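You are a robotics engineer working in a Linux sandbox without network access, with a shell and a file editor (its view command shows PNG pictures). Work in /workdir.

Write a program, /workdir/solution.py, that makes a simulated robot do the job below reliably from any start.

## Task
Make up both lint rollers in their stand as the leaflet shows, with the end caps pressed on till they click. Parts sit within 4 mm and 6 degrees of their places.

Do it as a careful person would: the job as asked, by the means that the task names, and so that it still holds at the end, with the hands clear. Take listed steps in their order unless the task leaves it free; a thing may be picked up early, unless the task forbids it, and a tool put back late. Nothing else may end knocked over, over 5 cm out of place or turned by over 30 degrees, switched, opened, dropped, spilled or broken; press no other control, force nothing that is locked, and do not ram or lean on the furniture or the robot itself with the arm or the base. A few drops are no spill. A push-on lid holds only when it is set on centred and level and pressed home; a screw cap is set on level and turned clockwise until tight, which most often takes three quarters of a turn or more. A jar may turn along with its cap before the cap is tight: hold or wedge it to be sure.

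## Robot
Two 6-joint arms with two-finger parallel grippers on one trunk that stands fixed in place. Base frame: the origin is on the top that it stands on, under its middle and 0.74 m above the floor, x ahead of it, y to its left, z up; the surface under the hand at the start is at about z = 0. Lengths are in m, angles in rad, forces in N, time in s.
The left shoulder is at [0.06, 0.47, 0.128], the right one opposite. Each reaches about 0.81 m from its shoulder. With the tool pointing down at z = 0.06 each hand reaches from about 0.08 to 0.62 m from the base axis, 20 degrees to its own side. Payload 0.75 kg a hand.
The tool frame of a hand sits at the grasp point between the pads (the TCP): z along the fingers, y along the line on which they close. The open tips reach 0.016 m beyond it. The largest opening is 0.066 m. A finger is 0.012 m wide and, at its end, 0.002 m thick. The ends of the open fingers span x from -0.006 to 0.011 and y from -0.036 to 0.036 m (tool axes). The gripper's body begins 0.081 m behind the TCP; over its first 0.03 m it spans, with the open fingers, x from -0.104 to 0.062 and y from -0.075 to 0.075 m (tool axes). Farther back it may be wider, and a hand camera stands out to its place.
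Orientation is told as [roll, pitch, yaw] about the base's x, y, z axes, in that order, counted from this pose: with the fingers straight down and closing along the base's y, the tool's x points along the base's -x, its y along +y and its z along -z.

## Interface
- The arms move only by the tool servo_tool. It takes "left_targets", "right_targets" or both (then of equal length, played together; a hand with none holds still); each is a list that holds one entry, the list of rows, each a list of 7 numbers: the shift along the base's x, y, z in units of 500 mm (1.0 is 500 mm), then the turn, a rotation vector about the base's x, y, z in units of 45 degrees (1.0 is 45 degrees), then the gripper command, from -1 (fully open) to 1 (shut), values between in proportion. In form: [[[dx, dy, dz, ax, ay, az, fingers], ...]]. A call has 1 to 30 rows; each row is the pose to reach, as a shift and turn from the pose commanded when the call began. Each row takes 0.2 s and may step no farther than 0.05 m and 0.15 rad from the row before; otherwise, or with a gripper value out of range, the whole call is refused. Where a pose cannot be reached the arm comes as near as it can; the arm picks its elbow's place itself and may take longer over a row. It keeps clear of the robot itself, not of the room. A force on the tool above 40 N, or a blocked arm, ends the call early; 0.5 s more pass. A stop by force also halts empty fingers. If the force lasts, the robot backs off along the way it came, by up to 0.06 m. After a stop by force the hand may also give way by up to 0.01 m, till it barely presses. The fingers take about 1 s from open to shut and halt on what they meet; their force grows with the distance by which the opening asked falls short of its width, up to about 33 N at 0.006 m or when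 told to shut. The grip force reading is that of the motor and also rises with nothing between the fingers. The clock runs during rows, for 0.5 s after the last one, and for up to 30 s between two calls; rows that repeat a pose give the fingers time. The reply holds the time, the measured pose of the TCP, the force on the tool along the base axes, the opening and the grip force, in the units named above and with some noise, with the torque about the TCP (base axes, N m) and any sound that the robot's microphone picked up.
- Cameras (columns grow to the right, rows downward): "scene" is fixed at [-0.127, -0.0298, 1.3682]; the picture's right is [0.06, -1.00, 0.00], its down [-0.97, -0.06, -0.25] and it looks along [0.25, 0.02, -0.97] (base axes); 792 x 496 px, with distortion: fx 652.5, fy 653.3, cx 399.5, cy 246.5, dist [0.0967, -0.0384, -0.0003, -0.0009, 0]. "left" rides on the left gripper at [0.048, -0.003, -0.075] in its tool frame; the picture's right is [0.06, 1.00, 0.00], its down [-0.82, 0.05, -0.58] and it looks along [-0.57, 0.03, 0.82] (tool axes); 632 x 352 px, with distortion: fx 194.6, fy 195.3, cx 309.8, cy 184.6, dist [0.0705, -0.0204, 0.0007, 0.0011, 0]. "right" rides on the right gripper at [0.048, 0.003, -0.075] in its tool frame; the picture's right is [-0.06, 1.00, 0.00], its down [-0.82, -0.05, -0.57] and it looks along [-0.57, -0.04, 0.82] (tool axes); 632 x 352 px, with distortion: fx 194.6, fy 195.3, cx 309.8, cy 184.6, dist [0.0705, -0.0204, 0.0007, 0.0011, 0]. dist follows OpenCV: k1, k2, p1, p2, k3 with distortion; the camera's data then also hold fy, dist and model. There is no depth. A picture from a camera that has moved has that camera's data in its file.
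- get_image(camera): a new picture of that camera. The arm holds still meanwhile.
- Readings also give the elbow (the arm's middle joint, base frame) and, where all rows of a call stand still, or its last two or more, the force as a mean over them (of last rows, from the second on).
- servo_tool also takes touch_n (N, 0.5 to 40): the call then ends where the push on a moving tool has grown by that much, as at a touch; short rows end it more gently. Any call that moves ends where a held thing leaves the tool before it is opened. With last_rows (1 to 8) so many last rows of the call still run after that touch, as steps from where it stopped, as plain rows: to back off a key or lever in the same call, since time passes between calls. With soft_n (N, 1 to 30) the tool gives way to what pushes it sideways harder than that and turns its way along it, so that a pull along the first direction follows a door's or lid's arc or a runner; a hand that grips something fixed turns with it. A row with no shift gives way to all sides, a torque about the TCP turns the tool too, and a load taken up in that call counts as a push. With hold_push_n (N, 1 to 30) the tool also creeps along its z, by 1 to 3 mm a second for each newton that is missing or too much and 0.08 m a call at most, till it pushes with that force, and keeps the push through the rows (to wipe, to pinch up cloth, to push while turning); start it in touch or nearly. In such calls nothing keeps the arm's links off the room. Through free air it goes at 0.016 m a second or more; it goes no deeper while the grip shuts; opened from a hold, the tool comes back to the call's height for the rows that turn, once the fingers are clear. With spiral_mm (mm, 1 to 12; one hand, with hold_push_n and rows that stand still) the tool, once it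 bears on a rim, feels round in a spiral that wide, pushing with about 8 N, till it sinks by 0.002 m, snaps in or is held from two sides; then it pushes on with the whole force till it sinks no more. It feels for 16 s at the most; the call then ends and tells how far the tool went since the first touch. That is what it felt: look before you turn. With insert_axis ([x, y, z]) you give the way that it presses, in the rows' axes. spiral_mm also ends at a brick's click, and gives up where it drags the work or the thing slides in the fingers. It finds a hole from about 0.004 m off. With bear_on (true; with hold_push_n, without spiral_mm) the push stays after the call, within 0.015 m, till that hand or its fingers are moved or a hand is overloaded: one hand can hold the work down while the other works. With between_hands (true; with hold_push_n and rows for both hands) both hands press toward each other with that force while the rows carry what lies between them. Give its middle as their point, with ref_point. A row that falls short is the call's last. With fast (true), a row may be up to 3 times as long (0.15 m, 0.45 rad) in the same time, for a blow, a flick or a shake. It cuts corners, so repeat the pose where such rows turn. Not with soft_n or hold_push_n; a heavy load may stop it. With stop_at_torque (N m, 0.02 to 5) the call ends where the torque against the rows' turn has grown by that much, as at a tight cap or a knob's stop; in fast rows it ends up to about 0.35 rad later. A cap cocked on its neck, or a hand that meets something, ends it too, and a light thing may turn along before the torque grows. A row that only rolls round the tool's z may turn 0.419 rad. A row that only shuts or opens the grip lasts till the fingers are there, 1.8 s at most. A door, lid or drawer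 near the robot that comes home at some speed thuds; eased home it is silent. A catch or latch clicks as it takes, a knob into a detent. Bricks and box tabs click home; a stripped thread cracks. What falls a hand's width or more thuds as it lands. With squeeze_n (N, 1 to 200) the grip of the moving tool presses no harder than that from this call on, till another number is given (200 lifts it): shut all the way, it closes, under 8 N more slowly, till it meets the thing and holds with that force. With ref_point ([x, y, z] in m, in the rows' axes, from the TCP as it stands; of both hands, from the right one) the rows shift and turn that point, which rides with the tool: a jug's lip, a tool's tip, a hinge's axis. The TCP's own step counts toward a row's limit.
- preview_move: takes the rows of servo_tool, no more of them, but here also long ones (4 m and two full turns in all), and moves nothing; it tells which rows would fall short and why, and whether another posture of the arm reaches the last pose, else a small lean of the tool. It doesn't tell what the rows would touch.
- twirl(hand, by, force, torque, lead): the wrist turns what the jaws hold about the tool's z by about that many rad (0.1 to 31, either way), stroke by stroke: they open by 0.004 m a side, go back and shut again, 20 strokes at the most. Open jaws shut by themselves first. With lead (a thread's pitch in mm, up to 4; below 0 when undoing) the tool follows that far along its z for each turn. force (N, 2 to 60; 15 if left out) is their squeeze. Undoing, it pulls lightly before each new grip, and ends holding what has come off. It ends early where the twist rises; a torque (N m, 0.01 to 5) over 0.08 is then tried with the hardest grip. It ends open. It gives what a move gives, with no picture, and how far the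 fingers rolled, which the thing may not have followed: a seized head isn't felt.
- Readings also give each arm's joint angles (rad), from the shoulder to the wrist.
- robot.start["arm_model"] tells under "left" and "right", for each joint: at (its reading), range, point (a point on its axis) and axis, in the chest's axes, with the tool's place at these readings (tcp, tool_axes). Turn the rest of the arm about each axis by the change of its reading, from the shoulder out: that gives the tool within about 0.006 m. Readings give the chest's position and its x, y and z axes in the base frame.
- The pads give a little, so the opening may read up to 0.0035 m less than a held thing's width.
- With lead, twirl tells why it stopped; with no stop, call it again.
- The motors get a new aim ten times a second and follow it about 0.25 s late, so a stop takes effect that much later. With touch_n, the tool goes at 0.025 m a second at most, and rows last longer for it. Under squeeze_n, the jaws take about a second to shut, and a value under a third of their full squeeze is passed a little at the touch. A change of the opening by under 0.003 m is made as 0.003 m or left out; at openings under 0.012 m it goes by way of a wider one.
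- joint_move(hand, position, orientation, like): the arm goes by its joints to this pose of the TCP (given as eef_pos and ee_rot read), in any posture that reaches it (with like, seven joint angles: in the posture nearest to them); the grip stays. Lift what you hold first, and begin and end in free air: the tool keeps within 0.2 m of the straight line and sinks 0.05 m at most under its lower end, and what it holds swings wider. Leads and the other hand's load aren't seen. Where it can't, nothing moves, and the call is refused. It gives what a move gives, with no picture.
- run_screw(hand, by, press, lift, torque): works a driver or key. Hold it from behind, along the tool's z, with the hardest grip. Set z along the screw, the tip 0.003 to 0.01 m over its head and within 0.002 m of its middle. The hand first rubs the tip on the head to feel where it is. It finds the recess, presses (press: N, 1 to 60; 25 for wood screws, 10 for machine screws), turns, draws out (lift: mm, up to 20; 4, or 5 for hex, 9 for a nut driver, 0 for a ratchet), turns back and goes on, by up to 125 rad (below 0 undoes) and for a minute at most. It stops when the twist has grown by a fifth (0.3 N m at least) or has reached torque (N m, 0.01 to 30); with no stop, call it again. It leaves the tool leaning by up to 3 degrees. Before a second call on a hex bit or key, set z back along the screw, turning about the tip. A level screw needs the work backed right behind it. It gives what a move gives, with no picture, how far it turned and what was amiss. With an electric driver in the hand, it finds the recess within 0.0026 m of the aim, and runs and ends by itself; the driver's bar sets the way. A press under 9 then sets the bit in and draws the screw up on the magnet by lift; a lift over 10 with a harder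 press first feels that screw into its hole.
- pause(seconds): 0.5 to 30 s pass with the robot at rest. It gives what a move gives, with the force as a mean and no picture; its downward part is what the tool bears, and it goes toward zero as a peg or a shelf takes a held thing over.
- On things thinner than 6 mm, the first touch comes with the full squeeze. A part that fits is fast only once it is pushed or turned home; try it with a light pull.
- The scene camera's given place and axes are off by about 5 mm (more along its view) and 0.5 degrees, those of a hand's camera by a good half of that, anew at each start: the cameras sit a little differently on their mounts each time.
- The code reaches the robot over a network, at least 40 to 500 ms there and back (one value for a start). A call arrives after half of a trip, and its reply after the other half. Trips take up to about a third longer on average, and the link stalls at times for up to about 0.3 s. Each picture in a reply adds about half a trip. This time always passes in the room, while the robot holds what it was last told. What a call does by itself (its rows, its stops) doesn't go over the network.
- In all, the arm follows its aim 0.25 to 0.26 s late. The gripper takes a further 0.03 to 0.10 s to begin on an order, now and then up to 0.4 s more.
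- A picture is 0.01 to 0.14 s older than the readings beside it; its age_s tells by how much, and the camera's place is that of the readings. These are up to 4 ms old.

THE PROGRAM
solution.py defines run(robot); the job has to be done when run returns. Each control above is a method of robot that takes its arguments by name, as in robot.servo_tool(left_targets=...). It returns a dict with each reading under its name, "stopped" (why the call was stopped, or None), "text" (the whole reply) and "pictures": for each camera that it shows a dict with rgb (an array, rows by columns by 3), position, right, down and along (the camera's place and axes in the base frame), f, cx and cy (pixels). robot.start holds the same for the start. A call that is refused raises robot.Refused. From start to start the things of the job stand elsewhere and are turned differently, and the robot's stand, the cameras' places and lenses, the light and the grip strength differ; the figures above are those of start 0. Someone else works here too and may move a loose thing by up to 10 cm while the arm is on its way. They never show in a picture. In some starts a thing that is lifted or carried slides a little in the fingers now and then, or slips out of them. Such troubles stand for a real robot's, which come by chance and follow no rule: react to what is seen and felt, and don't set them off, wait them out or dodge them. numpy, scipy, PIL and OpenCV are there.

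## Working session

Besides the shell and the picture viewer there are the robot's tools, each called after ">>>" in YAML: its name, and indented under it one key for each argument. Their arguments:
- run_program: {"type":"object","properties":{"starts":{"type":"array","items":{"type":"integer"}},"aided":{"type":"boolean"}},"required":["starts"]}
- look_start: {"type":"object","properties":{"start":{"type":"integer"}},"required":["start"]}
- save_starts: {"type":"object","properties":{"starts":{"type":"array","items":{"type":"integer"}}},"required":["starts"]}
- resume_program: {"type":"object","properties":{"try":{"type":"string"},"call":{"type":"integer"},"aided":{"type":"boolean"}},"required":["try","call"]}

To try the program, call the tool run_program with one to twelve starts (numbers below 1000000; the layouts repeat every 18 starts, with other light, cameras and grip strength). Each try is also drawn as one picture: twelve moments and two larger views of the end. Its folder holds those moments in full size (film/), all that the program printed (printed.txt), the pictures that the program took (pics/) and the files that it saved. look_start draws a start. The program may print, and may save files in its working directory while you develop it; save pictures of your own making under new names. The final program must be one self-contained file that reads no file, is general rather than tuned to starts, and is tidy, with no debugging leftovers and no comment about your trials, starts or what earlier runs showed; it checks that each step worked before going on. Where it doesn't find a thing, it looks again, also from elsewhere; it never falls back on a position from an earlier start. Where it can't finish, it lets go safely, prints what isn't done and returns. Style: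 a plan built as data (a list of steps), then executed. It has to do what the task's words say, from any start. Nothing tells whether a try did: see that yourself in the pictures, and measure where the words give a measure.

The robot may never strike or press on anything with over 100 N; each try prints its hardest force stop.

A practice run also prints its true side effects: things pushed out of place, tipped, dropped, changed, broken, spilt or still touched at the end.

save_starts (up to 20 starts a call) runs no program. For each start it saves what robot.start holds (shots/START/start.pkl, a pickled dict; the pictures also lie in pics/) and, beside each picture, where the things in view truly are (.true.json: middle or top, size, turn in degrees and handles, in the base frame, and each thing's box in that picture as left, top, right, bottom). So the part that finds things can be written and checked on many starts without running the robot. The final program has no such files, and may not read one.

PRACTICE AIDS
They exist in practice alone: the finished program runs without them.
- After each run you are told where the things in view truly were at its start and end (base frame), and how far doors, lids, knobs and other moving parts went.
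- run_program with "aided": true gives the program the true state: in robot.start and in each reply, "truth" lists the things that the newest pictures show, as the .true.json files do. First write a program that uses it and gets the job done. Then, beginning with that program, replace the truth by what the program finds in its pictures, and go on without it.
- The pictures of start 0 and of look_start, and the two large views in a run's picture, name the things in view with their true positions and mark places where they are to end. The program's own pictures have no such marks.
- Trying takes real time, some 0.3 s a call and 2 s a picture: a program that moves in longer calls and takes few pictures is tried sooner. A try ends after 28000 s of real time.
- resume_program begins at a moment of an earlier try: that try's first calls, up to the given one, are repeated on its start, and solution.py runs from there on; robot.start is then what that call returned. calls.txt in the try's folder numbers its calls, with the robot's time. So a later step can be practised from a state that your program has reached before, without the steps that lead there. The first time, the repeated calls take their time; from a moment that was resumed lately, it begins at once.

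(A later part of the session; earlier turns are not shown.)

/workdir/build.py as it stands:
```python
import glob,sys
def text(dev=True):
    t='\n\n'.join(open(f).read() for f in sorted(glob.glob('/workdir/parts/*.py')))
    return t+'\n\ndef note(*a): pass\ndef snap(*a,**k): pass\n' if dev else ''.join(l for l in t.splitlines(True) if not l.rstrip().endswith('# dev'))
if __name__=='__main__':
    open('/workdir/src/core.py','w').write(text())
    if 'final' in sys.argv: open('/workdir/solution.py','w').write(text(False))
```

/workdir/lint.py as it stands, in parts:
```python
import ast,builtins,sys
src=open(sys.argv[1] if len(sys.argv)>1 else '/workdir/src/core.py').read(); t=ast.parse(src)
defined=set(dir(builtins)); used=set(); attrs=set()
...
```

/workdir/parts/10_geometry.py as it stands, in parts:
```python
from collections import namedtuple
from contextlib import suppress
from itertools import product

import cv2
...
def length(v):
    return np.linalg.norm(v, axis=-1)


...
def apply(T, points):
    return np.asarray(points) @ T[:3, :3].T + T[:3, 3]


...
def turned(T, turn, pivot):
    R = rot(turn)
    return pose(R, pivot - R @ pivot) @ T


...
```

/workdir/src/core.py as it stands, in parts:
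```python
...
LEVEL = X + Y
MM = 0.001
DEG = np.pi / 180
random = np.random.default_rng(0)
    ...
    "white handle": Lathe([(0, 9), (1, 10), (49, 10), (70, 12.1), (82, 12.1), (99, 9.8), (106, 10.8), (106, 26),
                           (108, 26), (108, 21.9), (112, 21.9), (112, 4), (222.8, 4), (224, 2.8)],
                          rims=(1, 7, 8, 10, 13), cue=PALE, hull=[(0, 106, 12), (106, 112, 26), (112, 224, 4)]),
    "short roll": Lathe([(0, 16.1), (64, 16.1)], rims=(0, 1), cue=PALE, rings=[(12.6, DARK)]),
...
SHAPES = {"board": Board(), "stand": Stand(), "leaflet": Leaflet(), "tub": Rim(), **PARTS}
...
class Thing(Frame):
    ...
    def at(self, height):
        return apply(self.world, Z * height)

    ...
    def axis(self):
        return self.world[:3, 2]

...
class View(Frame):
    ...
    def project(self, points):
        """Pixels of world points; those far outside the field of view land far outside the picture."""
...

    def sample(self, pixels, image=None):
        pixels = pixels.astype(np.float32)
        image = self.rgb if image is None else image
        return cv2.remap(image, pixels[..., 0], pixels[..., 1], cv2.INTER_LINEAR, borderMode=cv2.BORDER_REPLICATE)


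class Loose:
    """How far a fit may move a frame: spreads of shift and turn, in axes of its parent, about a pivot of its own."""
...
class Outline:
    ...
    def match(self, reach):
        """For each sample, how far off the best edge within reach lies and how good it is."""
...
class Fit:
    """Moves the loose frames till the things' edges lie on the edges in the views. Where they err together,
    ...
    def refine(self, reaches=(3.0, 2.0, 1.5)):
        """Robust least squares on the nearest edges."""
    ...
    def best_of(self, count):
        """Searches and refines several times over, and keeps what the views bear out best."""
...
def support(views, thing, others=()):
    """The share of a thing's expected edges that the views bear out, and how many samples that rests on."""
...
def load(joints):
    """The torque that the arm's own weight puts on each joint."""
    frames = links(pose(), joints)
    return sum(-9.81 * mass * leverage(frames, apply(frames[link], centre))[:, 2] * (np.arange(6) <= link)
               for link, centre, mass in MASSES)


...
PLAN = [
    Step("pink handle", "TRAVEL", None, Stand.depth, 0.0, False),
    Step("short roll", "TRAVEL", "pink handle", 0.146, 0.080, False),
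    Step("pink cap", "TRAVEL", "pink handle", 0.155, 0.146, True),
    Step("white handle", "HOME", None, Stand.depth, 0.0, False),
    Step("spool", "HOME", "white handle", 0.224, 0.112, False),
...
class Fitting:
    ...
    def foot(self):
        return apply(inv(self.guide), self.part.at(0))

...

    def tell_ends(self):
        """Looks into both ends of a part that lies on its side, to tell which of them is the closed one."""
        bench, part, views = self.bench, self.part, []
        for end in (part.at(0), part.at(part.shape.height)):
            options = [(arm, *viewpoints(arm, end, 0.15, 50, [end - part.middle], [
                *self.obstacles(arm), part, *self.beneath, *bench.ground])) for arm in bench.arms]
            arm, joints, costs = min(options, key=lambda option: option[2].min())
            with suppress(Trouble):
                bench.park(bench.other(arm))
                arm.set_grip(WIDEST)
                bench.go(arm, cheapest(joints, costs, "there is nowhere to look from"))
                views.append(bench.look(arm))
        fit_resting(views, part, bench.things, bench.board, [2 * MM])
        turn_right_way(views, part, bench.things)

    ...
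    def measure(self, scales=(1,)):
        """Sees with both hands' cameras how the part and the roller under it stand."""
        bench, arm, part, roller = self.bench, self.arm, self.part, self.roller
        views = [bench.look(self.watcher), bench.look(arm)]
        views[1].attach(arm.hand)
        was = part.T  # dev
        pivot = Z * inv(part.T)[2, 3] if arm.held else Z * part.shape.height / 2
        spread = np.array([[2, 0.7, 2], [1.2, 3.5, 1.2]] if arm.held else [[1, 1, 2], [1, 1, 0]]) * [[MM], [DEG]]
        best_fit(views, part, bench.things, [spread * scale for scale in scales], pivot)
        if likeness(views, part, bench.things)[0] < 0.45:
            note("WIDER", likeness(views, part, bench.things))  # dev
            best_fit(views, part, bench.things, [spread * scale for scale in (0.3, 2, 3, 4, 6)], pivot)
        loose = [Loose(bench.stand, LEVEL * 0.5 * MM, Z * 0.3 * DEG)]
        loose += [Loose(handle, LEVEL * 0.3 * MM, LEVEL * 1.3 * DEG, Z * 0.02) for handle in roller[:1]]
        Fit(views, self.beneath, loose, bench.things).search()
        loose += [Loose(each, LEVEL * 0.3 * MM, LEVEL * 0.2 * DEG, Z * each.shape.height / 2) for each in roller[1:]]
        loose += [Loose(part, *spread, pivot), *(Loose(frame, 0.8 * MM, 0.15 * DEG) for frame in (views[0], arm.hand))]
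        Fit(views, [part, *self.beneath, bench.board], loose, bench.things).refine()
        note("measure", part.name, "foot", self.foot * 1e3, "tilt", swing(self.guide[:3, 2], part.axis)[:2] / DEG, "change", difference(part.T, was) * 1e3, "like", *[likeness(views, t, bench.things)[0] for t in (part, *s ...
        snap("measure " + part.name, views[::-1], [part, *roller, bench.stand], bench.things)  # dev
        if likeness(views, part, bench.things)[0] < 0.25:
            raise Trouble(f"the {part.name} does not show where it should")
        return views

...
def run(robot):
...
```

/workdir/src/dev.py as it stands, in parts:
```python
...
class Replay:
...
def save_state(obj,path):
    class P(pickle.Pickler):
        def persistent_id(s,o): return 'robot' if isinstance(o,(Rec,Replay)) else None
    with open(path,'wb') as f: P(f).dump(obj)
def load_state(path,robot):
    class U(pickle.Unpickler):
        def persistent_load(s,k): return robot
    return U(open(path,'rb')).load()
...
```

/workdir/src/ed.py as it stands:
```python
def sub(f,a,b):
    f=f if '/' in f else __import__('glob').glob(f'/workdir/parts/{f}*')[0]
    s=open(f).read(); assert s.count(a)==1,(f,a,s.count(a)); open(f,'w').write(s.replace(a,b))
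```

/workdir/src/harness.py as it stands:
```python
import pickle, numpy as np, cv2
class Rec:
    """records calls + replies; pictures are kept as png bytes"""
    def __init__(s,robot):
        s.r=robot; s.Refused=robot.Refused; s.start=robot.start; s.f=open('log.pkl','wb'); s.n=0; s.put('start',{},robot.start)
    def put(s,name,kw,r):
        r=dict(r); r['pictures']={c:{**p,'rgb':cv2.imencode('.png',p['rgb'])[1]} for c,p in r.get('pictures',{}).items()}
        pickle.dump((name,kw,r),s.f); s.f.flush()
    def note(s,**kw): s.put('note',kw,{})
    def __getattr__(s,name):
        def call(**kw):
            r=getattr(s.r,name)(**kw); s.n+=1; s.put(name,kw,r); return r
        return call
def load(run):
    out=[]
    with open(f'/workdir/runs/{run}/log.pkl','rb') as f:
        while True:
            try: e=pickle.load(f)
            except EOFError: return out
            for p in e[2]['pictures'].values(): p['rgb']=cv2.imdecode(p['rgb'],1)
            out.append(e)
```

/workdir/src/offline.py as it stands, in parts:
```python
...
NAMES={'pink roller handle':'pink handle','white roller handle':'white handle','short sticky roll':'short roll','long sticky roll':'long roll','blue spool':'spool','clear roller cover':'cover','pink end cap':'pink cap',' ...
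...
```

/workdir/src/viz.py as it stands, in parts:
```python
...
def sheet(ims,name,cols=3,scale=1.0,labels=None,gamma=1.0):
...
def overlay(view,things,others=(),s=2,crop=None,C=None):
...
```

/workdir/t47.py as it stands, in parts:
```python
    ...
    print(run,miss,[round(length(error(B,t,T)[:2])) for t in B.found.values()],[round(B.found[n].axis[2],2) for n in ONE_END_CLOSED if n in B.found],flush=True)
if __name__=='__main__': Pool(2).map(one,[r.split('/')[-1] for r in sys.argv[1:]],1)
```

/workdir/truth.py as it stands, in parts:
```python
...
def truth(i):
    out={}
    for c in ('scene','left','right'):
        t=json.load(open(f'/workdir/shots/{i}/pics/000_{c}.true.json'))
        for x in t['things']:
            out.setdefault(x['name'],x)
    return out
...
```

```bash
cd /workdir; cat > summ.py <<'E'
import sys,glob,re
for r in sorted(glob.glob(f'/workdir/runs/{sys.argv[1]}*')):
    L=open(r+'/out.txt').read().splitlines(); out=[]
    for l in L:
        w=l.split()
        if len(w)<2: continue
        if w[1]=='plan': m=re.match(r'(\d+) plan (.*) (left|right) ([\d.]+) slope ([-\d.]+)',l); out.append(f"| {m[1]} {''.join(x[0] for x in m[2].split())}{m[3][0].upper()}{float(m[5]):.0f}")
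        elif w[1]=='CAUGHT': out.append('c')
        elif w[1]=='WIDER': out.append('w')
        elif w[1]=='pushed' and w[2]!='10': out.append('p'+w[2])
        elif w[1]=='TROUBLE': out.append(f'T{w[0]}')
        elif w[1]=='cpu': out.append('cpu '+w[2])
    print(r.split('/')[-1],' '.join(out))
E
python3 summ.py 018; grep "vs truth cover" runs/018_start112/out.txt | tail -1; grep closedness runs/018_start112/out.txt | tail -2; grep -h " low " runs/018*/out.txt | awk '{$1="";print}' | sort | head -70 | tr '\n' ';'; echo; grep "sight white cap\|TROUBLE\|vs truth white cap\|found white cap\|plan white cap" runs/018_start100/out.txt | head -30 | cut -c1-170
```

```text
018_start100 | 38 phR15 | 76 srR55 | 129 pcR70 | 173 whL15 | 215 sL45 | 263 lrL35 | 311 wcL55 T323 | 371 wcL55 T380 | 427 wcL55 T433 | 480 wcL88 T503 | 535 cL45 w w w w cpu 138.69
018_start101 | 38 phR15 | 81 srR45 | 129 pcL55 | 176 whL15 | 220 sL45 | 278 lrL45 | 328 wcL55 | 366 cR45 w cpu 102.23
018_start102 | 38 phR25 | 79 srL45 | 126 pcR45 | 169 whL15 | 219 sL45 | 272 lrL45 | 319 wcL55 | 365 cR45 cpu 106.54
018_start103 | 38 phR25 | 85 srR45 | 140 pcR55 | 186 whL15 T216 | 277 sL45 | 337 lrL45 T361 | 421 wcL55 | 470 cL55 T477 | 523 cL55 T530 | 578 cL55 T585 | 632 cL55 T638 | 685 cL55 T690 | 737 cL55 T742 | 785 cL55 T790 cpu 213.7
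018_start104 | 37 phR25 | 84 srR55 | 149 pcR55 | 193 whL15 | 246 sL45 c c c c c c c T395 c c c c c c c T531 | 546 sL45 c c | 628 lrL35 | 680 wcL45 | 729 cR35 cpu 158.86
018_start112 | 38 phR15 c | 99 srR45 | 143 pcR55 | 180 whL15 | 232 sL45 | 280 lrL45 | 331 wcL55 | 393 cR25 w cpu 100.65
440       vs truth cover [ -9.8 -26.5  -0. ] true tilt 0 [0.123, 0.253]
393 closedness cover 0 [  0.  -46.6]
393 closedness cover 0.13 [  0.  -33.7]
 low cover 0.34 427; low cover 0.35 101; low cover 0.36 286; low cover 0.36 340; low cover 0.36 41; low cover 0.37 346; low cover 0.38 254; low cover 0.38 259; low cover 0.38 288; low cover 0.4 286; low cover 0.41 131; low cover 0.41 219; low cover 0.41 288; low tub 0.13 52; low tub 0.18 52; low tub 0.18 53; low tub 0.21 53; low tub 0.22 53; low tub 0.24 53; low tub 0.25 50; low tub 0.25 51; low tub 0.25 54; low tub 0.27 54; low tub 0.27 54; low tub 0.34 65; low tub 0.35 64; low tub 0.35 65; low tub 0.37 67; low tub 0.37 67; low tub 0.37 68; low tub 0.38 67; low tub 0.39 51; low tub 0.39 73; low tub 0.41 125; low tub 0.43 66; low white cap 0.29 128; low white cap 0.34 87; low white cap 0.45 52; low white handle 0.37 75;
37 found white cap [ 126.2  257.     4.9] [-0.2 -0.1  1. ] [0.64, 0.41, 0.4]
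311 plan white cap left 1.55 slope 55.0 h 19.01 [-1.1  0.1  2.1 -0.2  1.4  2.4]
320 sight white cap [ 0.6 -0.3 -0. ] [-0.2 -0.1  1. ] 0.41 111
320       vs truth white cap [ 7.2 11.8 -1.3] true tilt 20 [-0.001, 0.029]
323 sight white cap [-1.5  0.5  0.1] [-0.2 -0.1  1. ] 0.34 144
323       vs truth white cap [ 5.7 12.3 -1.2] true tilt 20 [-0.001, 0.029]
323 TROUBLE the white cap is not where it was
370 found white cap [ 127.   258.3    2.8] [-0.2 -0.1  1. ] [0.62, 0.45, 0.44]
371 plan white cap left 1.65 slope 55.0 h 19.01 [-1.   0.1  2.1 -0.2  1.4  2.4]
377 sight white cap [-3.5 -1.   0. ] [-0.2 -0.1  1. ] 0.42 97
377       vs truth white cap [ 4.  12.7 -3.4] true tilt 20 [-0.001, 0.029]
380 sight white cap [ 0.3 -1.1 -0. ] [-0.2 -0.1  1. ] 0.32 129
380       vs truth white cap [ 4.2 11.7 -3.4] true tilt 20 [-0.001, 0.029]
380 TROUBLE the white cap is not where it was
426 found white cap [ 126.1  258.5    2.8] [ 0.  -0.2  1. ] [0.48, 0.37, 0.36, 0.17]
427 plan white cap left 1.33 slope 55.0 h 19.01 [-1.9 -0.2  2.5  0.6  1.1 -2. ]
433 sight white cap [-7.4 -0.9 -0.2] [ 0.  -0.1  1. ] 0.31 123
433       vs truth white cap [ 0.8 12.3 -3.6] true tilt 20 [-0.001, 0.029]
433 TROUBLE the white cap is not where it was
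437 found white cap [ 127.8  255.6    5.9] [-0.3 -0.   0.9] [0.71, 0.45, 0.4, 0.3, 0.27]
479 found white cap [ 125.1  259.6    1.3] [ 0.  -0.2  1. ] [0.64, 0.46, 0.41]
480 plan white cap left 5.03 slope 88.0 h 21.99 [-1.3 -0.1  2.2  0.1  1.2 -0.6]
483 sight white cap [ 0.5 -2.2  0. ] [ 0.  -0.2  1. ] 0.43 125
483       vs truth white cap [ 7.9 11.5 -4.9] true tilt 20 [-0.001, 0.029]
486 sight white cap [ 1.5 -1.6  0.2] [ 0.  -0.2  1. ] 0.38 171
486       vs truth white cap [ 9.4  9.9 -4.7] true tilt 20 [-0.001, 0.029]
502       vs truth white cap [  6.7  12.    0.5] true tilt 26 [0.255, 0.293]
503 TROUBLE the white cap has slid
521       vs truth white cap [  6.2  12.4   0.1] true tilt 3 [0.261, 0.279]
526       vs truth white cap [  6.3  12.3   0.3] true tilt 3 [0.242, 0.261]
```

```bash
cd /workdir && grep "measure spool\|vs truth spool\|vs truth white handle\|CAUGHT" runs/018_start104/out.txt | sed -n '14,36p' | sed 's/change.*like/like/' | cut -c1-190; ls runs/018_start104/snaps | grep spool | head -8 | tr '\n' ' '; cat snaps.py; python3 snaps.py 018_start104 $(ls runs/018_start104/snaps | grep measure_spool | sed -n '2p;3p' | cut -c1-3)
```

```text
283 measure spool foot [ -0.7  -1.5 228.1] tilt [ 0.6 -0.2] like 0.81 0.68 0.66 [[0.77, 95.0], [0.83, 130.0]] handle [ 0.7 -0.6  0. ] [ 0.2  0.8]
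283       vs truth spool [-6.4 -6.1  1.1] true tilt 0 [0.243, 0.345]
283       vs truth white handle [-6.2 -4.3 -0. ] true tilt 0 [0.016, 0.24]
288 measure spool foot [   0.8    1.3  229.6] tilt [-0.7  0.1] like 0.82 0.65 0.68 [[0.79, 95.0], [0.84, 131.0]] handle [ 0.7 -0.4  0. ] [ 0.   0.3]
288       vs truth spool [-6.3 -6.2  1.6] true tilt 1 [0.243, 0.346]
288       vs truth white handle [-6.4 -5.1 -0. ] true tilt 0 [0.016, 0.24]
292 measure spool foot [ -0.   -1.8 228.4] tilt [ 0.3 -0.3] like 0.82 0.66 0.66 [[0.79, 95.0], [0.85, 131.0]] handle [ 0.6 -0.5  0. ] [ 0.2  0.7]
292       vs truth spool [-6.8 -6.6  1.4] true tilt 0 [0.243, 0.345]
292       vs truth white handle [-6.1 -4.6 -0. ] true tilt 0 [0.016, 0.24]
295 measure spool foot [  0.5  -1.6 224.7] tilt [-0.6 -1.1] like 0.82 0.69 0.67 [[0.77, 94.0], [0.85, 131.0]] handle [ 0.5 -0.6  0. ] [ 0.6  1. ]
295       vs truth spool [-6.1 -6.4  0.7] true tilt 2 [0.239, 0.342]
295       vs truth white handle [-5.4 -4.1 -0. ] true tilt 0 [0.016, 0.24]
295 CAUGHT
300 measure spool foot [   2.5    1.4  227.9] tilt [-0.2  0.4] like 0.81 0.68 0.67 [[0.78, 93.0], [0.83, 131.0]] handle [ 0.6 -0.5  0. ] [ 0.2  0.6]
300       vs truth spool [-6.  -6.2  0.9] true tilt 1 [0.242, 0.345]
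300       vs truth white handle [-6.3 -4.6 -0. ] true tilt 0 [0.016, 0.24]
304 measure spool foot [  0.4  -0.4 228.9] tilt [ 0.2 -0.4] like 0.83 0.69 0.67 [[0.8, 94.0], [0.85, 130.0]] handle [ 0.5 -0.5  0. ] [ 0.2  0.7]
304       vs truth spool [-6.7 -6.1  0.9] true tilt 0 [0.243, 0.346]
304       vs truth white handle [-6.3 -4.5 -0. ] true tilt 0 [0.016, 0.24]
307 measure spool foot [   0.6    0.2  224.7] tilt [-0.9 -1.1] like 0.83 0.72 0.67 [[0.79, 94.0], [0.85, 131.0]] handle [ 0.4 -0.4  0. ] [ 0.6  0.7]
307       vs truth spool [-6.4 -6.7  1.7] true tilt 2 [0.239, 0.342]
307       vs truth white handle [-5.6 -4.6 -0. ] true tilt 0 [0.016, 0.24]
307 CAUGHT
260_sight_spool.jpg 263_sight_spool.jpg 275_measure_spool.jpg 283_measure_spool.jpg 288_measure_spool.jpg 292_measure_spool.jpg 295_measure_spool.jpg 300_measure_spool.jpg import sys,glob,cv2; sys.path.insert(0,'src')
from viz import *
run=glob.glob(f'runs/{sys.argv[1]}')[0]; fs=[f for n in sys.argv[2:] for f in sorted(glob.glob(f'{run}/snaps/{int(n):03d}_*'))]
ims=[cv2.imread(f)[...,::-1] for f in fs]
sheet(ims,'a',1 if len(ims)==1 else 2 if max(i.shape[1] for i in ims)>700 else 3,1 if len(ims)==1 else .75,labels=['']*len(ims),gamma=.8)
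```

View /workdir/pics/a.png

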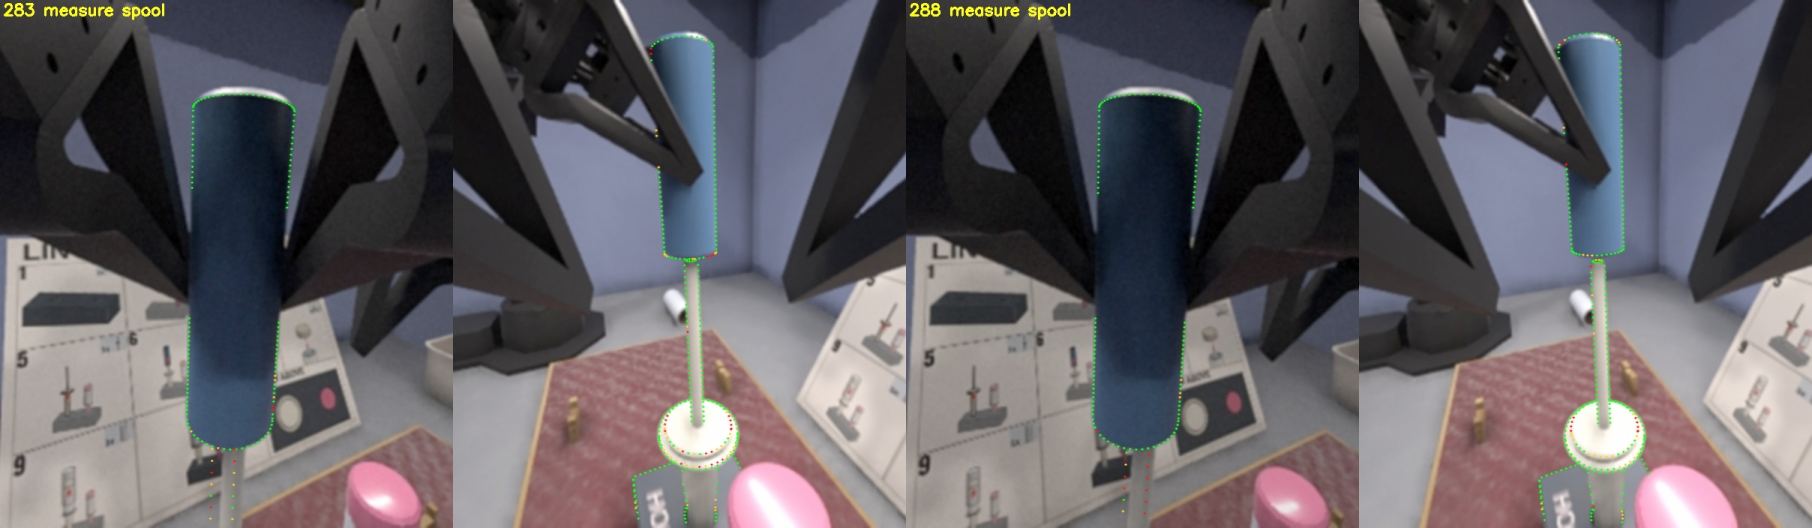

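```bash
cd /workdir && cat > dump.py <<'E'
"""replays runs with the code unchanged and saves the state before each measure/sight/tell_ends/check"""
import sys,os,glob,io; sys.path.insert(0,'/workdir/src')
import dev, core, pickle
from core import *
from multiprocessing import Pool
def one(run):
    core.random=np.random.default_rng(0)
    R=dev.Replay(run); os.makedirs(f'/tmp/dump/{run}',exist_ok=True)
    for name in ('measure','sight','tell_ends'):
        def hook(old,name):
            def f(s,*a):
                dev.save_state((s,a),f'/tmp/dump/{run}/{R.i:03d}_{name}_{s.part.name.replace(" ","")}.pkl'); return old(s,*a)
            return f
        setattr(core.Fitting,name,hook(getattr(core.Fitting,name),name))
    try: core.run(R)
    except SystemExit: pass
    print(run,R.i,len(R.L))
if __name__=='__main__': Pool(2,maxtasksperchild=1).map(one,[r.split('/')[-1] for r in sys.argv[1:]],1)
E
export OMP_NUM_THREADS=1 OPENBLAS_NUM_THREADS=1; time python3 dump.py runs/018_* | grep -v Fitting; du -sh /tmp/dump
```

```text
Both rollers are made up.
018_start101 427 428
Both rollers are made up.
018_start100 595 596
Both rollers are made up.
018_start102 427 428
Stopped, as the cover could not be fitted. Not fitted: cover.
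018_start103 837 838
Both rollers are made up.
018_start104 802 803
Both rollers are made up.
018_start112 445 446
34M	/tmp/dump
real	6m22.310s
user	11m11.091s
sys	0m18.084s
```

```bash
cd /workdir && cat >> src/offline.py <<'E'
import glob
class Pictures:
    """gives the logged pictures from call i on"""
    class Refused(Exception): pass
    cache={}
    def __init__(s,run,i):
        if run not in s.cache:
            s.cache.clear(); L=s.cache[run]=[]
            with open(f'/workdir/runs/{run}/log.pkl','rb') as f:
                while True:
                    try: L.append(pickle.load(f))
                    except EOFError: break
        s.L,s.i,s.truth=s.cache[run],i,{}
    def get_image(s,camera):
        s.i+=1
        while s.L[s.i][0]!='get_image' or s.L[s.i][1]['camera']!=camera: s.i+=1
        r=s.L[s.i][2]; p=r['pictures'][camera]
        for e in r.get('truth') or []: s.truth[NAMES.get(e['name'])]=e
        return {'pictures':{camera:{**p,'rgb':cv2.imdecode(p['rgb'],1)}}}
def dumped(pattern):
    for f in sorted(glob.glob('/tmp/dump/'+pattern)):
        run,n=f.split('/')[-2:]; R=Pictures(run,int(n[:3])); F,a=dev.load_state(f,R)
        for t in F.bench.found.values(): t.shape=SHAPES[t.name]
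        yield run+'/'+n[:-4],F,a,R
E
cat > t49.py <<'E'
import sys,time; sys.path.insert(0,'/workdir/src')
from offline import *; import viz
ims=[]
for tag,F,a,R in dumped('018_start104/2[78][53]_m*'):
    h=F.roller[0]; print(tag,'before',h.axis[:2]/DEG); V=F.measure(*a); print('after',h.axis[:2]/DEG,F.foot*1e3)
    T=h.T; row=[]
    for d in np.arange(-1.2,.5,.1):
        h.T=turned(T,-X*d*DEG,apply(T,Z*.02)); row.append([support([v],h,F.bench.things) for v in V])
    print(np.round(np.array(row)[:,:,0].T*100),row[0]); h.T=T
    ims.append(viz.overlay(V[1],[h,F.part],F.bench.things,s=6,crop=(h.at(.21),45))[::-1,::-1])
    ims.append(viz.overlay(V[0],[h,F.part],F.bench.things,s=6,crop=(h.at(.12),45))[::-1,::-1])
viz.sheet(ims,'a',2)
E
python3 t49.py; grep "measure white handle" runs/018_start104/out.txt | tail -1 | cut -c1-100
```

```text
018_start104/273_measure_spool before [-0.1  0. ]
after [ 0.1  0.4] [ -2.4  -3.3 246.1]
[[ 43.  46.  49.  53.  56.  60.  64.  67.  68.  70.  71.  72.  72.  71.  71.  69.  68.]
 [ 19.  25.  38.  50.  53.  47.  36.  28.  25.  23.  23.  22.  27.  30.  26.  28.  31.]] [(0.43266557155468555, 188), (0.1879880934797365, 18)]
245 measure white handle foot [ 0.8 -0.3 -0.2] tilt [-0.  -0.1] change [ 0.6 -0.3 -0.2 -0.2 -1.6 -0.
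```

View /workdir/pics/a.png

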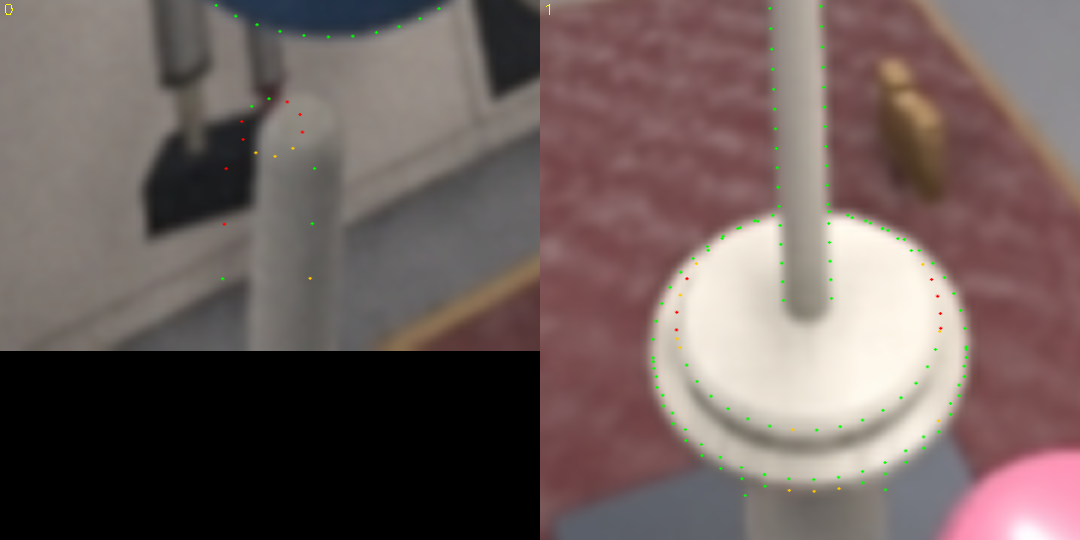

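```bash
cd /workdir && python3 - <<'E'
import sys; sys.path.insert(0,'src')
from ed import sub
sub('20','(112, 4), (222.8, 4), (224, 2.8)],\n                          rims=(1, 7, 8, 10, 13)','(112, 4), (190, 4), (222.8, 4), (224, 2.8)],\n                          rims=(1, 7, 8, 10, 14)')
sub('30','''    def sample(self, pixels, image=None):''','''    def narrowed(self, point, radius):
        """The same view, showing only what is near a point."""
        view, spot = copy(self), np.zeros(self.free.shape, np.uint8)
        cv2.circle(spot, self.project(point).astype(int).tolist(), int(radius * self.focal[0] / length(point - self.eye)), 1, -1)
        view.free = self.free & (spot > 0)
        return view

    def sample(self, pixels, image=None):''')
sub('10','from contextlib import suppress\n','from contextlib import suppress\nfrom copy import copy\n')
sub('80','''        Fit(views, [part, *self.beneath, bench.board], loose, bench.things).refine()
''','''        Fit(views, [part, *self.beneath, bench.board], loose, bench.things).refine()
        self.coarse = self.foot  # dev
        if roller and self.foot[2] > self.step.mouth - 3 * MM:
            close_ups = [view.narrowed(apply(self.guide, Z * (self.step.mouth - 0.01)), 0.045) for view in views]
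            Fit(close_ups, roller, [Loose(roller[0], 0, LEVEL * 0.6 * DEG, Z * 0.02)], bench.things).best_of(2)
''')
E
python3 build.py; cat > t50.py <<'E'
import sys,time,re; sys.path.insert(0,'/workdir/src')
from offline import *
for run in sorted(glob.glob('runs/018*')):
    L=[l for l in open(run+'/out.txt') if re.match(r'\d+ (measure|CAUGHT)',l)]; out=[]
    for a,b,c in zip(L,L[1:],L[2:]):
        m=re.match(r'(\d+) measure (.*) foot \[(.*?)\]',a); n=re.match(r'(\d+) measure (.*) foot \[(.*?)\]',b)
        if not(m and n) or 'handle' in m[2]: continue
        mouth=[s.mouth for s in PLAN if s.part==m[2]][0]*1e3
        if float(m[3].split()[2])>mouth+1.5 and float(n[3].split()[2])<mouth+1.6 and int(n[1])-int(m[1])==3:
            for tag,F,args,R in dumped(f'{run[5:]}/{int(m[1])-2:03d}_m*'):
                F.measure(*args); out.append('%s%s %.1f>%.1f'%(''.join(x[0] for x in m[2].split()),'!' if 'CAUGHT' in c else '',length(F.coarse[:2])*1e3,length(F.foot[:2])*1e3))
    print(run[-3:],', '.join(out))
E
python3 t50.py
```

```text
100 sr 0.5>0.5, pc 0.4>0.4, s 0.5>0.5, lr 0.7>0.6, wc 1.1>0.7, c 0.5>0.5
101 sr 0.5>0.4, pc 0.2>0.2, s 0.5>0.5, lr 0.7>0.7, wc 0.1>0.1, c 0.2>0.3
102 sr 1.0>0.9, pc 0.2>0.2, s 1.7>4.3, lr 0.3>0.3, wc 0.9>0.9, c 0.4>0.4
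103 sr 0.9>1.0, pc 0.9>0.9, s 0.4>0.4, lr 0.5>0.4, wc 0.5>0.5
104 sr 0.3>0.3, pc 0.5>0.6, s! 2.0>1.9, s! 0.5>3.3, s! 1.5>4.8, s! 1.7>2.9, s! 1.6>3.9, s! 1.3>3.9, s! 1.3>2.1, s! 0.2>3.2, s! 1.5>4.4, s! 2.1>4.1, s! 3.3>3.4, s! 0.9>3.4, s! 0.7>3.5, s! 1.1>2.1, s! 2.7>2.7, s! 0.4>3.3, s 0.8>0.8, lr 0.7>0.7, wc 0.2>0.2, c 0.9>0.6
112 sr 0.5>0.6, pc 0.5>0.6, s 0.4>0.3, lr 0.5>0.4, wc 0.3>0.3, c 0.9>1.2
```

```bash
cd /workdir && ls && wc -l parts/*.py
```

```text
build.py
dump.py
exp13.py
exp_ends.py
exp_survey.py
exp_tap.py
lint.py
parts
pics
reg.pkl
reg2.pkl
runs
shots
snaps.py
solution.py
src
start0
state72.pkl
stub_aided.py
summ.py
t1.py
t10.py
t11.py
t12.py
t13.py
t14.py
t15.py
t16.py
t2.py
t20.py
t21.py
t22.py
t23.py
t24.py
t25.py
t26.py
t27.py
t28.py
t29.py
t3.py
t30.py
t31.py
t32.py
t33.py
t34.py
t35.py
t36.py
t37.py
t38.py
t39.py
t4.py
t40.py
t41.py
t42.py
t43.py
t44.py
t45.py
t46.py
t47.py
t48.py
t49.py
t5.py
t50.py
t6.py
t7.py
t8.py
t9.py
truth.py
  143 parts/10_geometry.py
  228 parts/20_shapes.py
  298 parts/30_fit.py
   74 parts/40_kinematics.py
  247 parts/50_arm.py
  184 parts/60_planning.py
  165 parts/70_search.py
  193 parts/75_bench.py
  329 parts/80_work.py
 1861 total
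```

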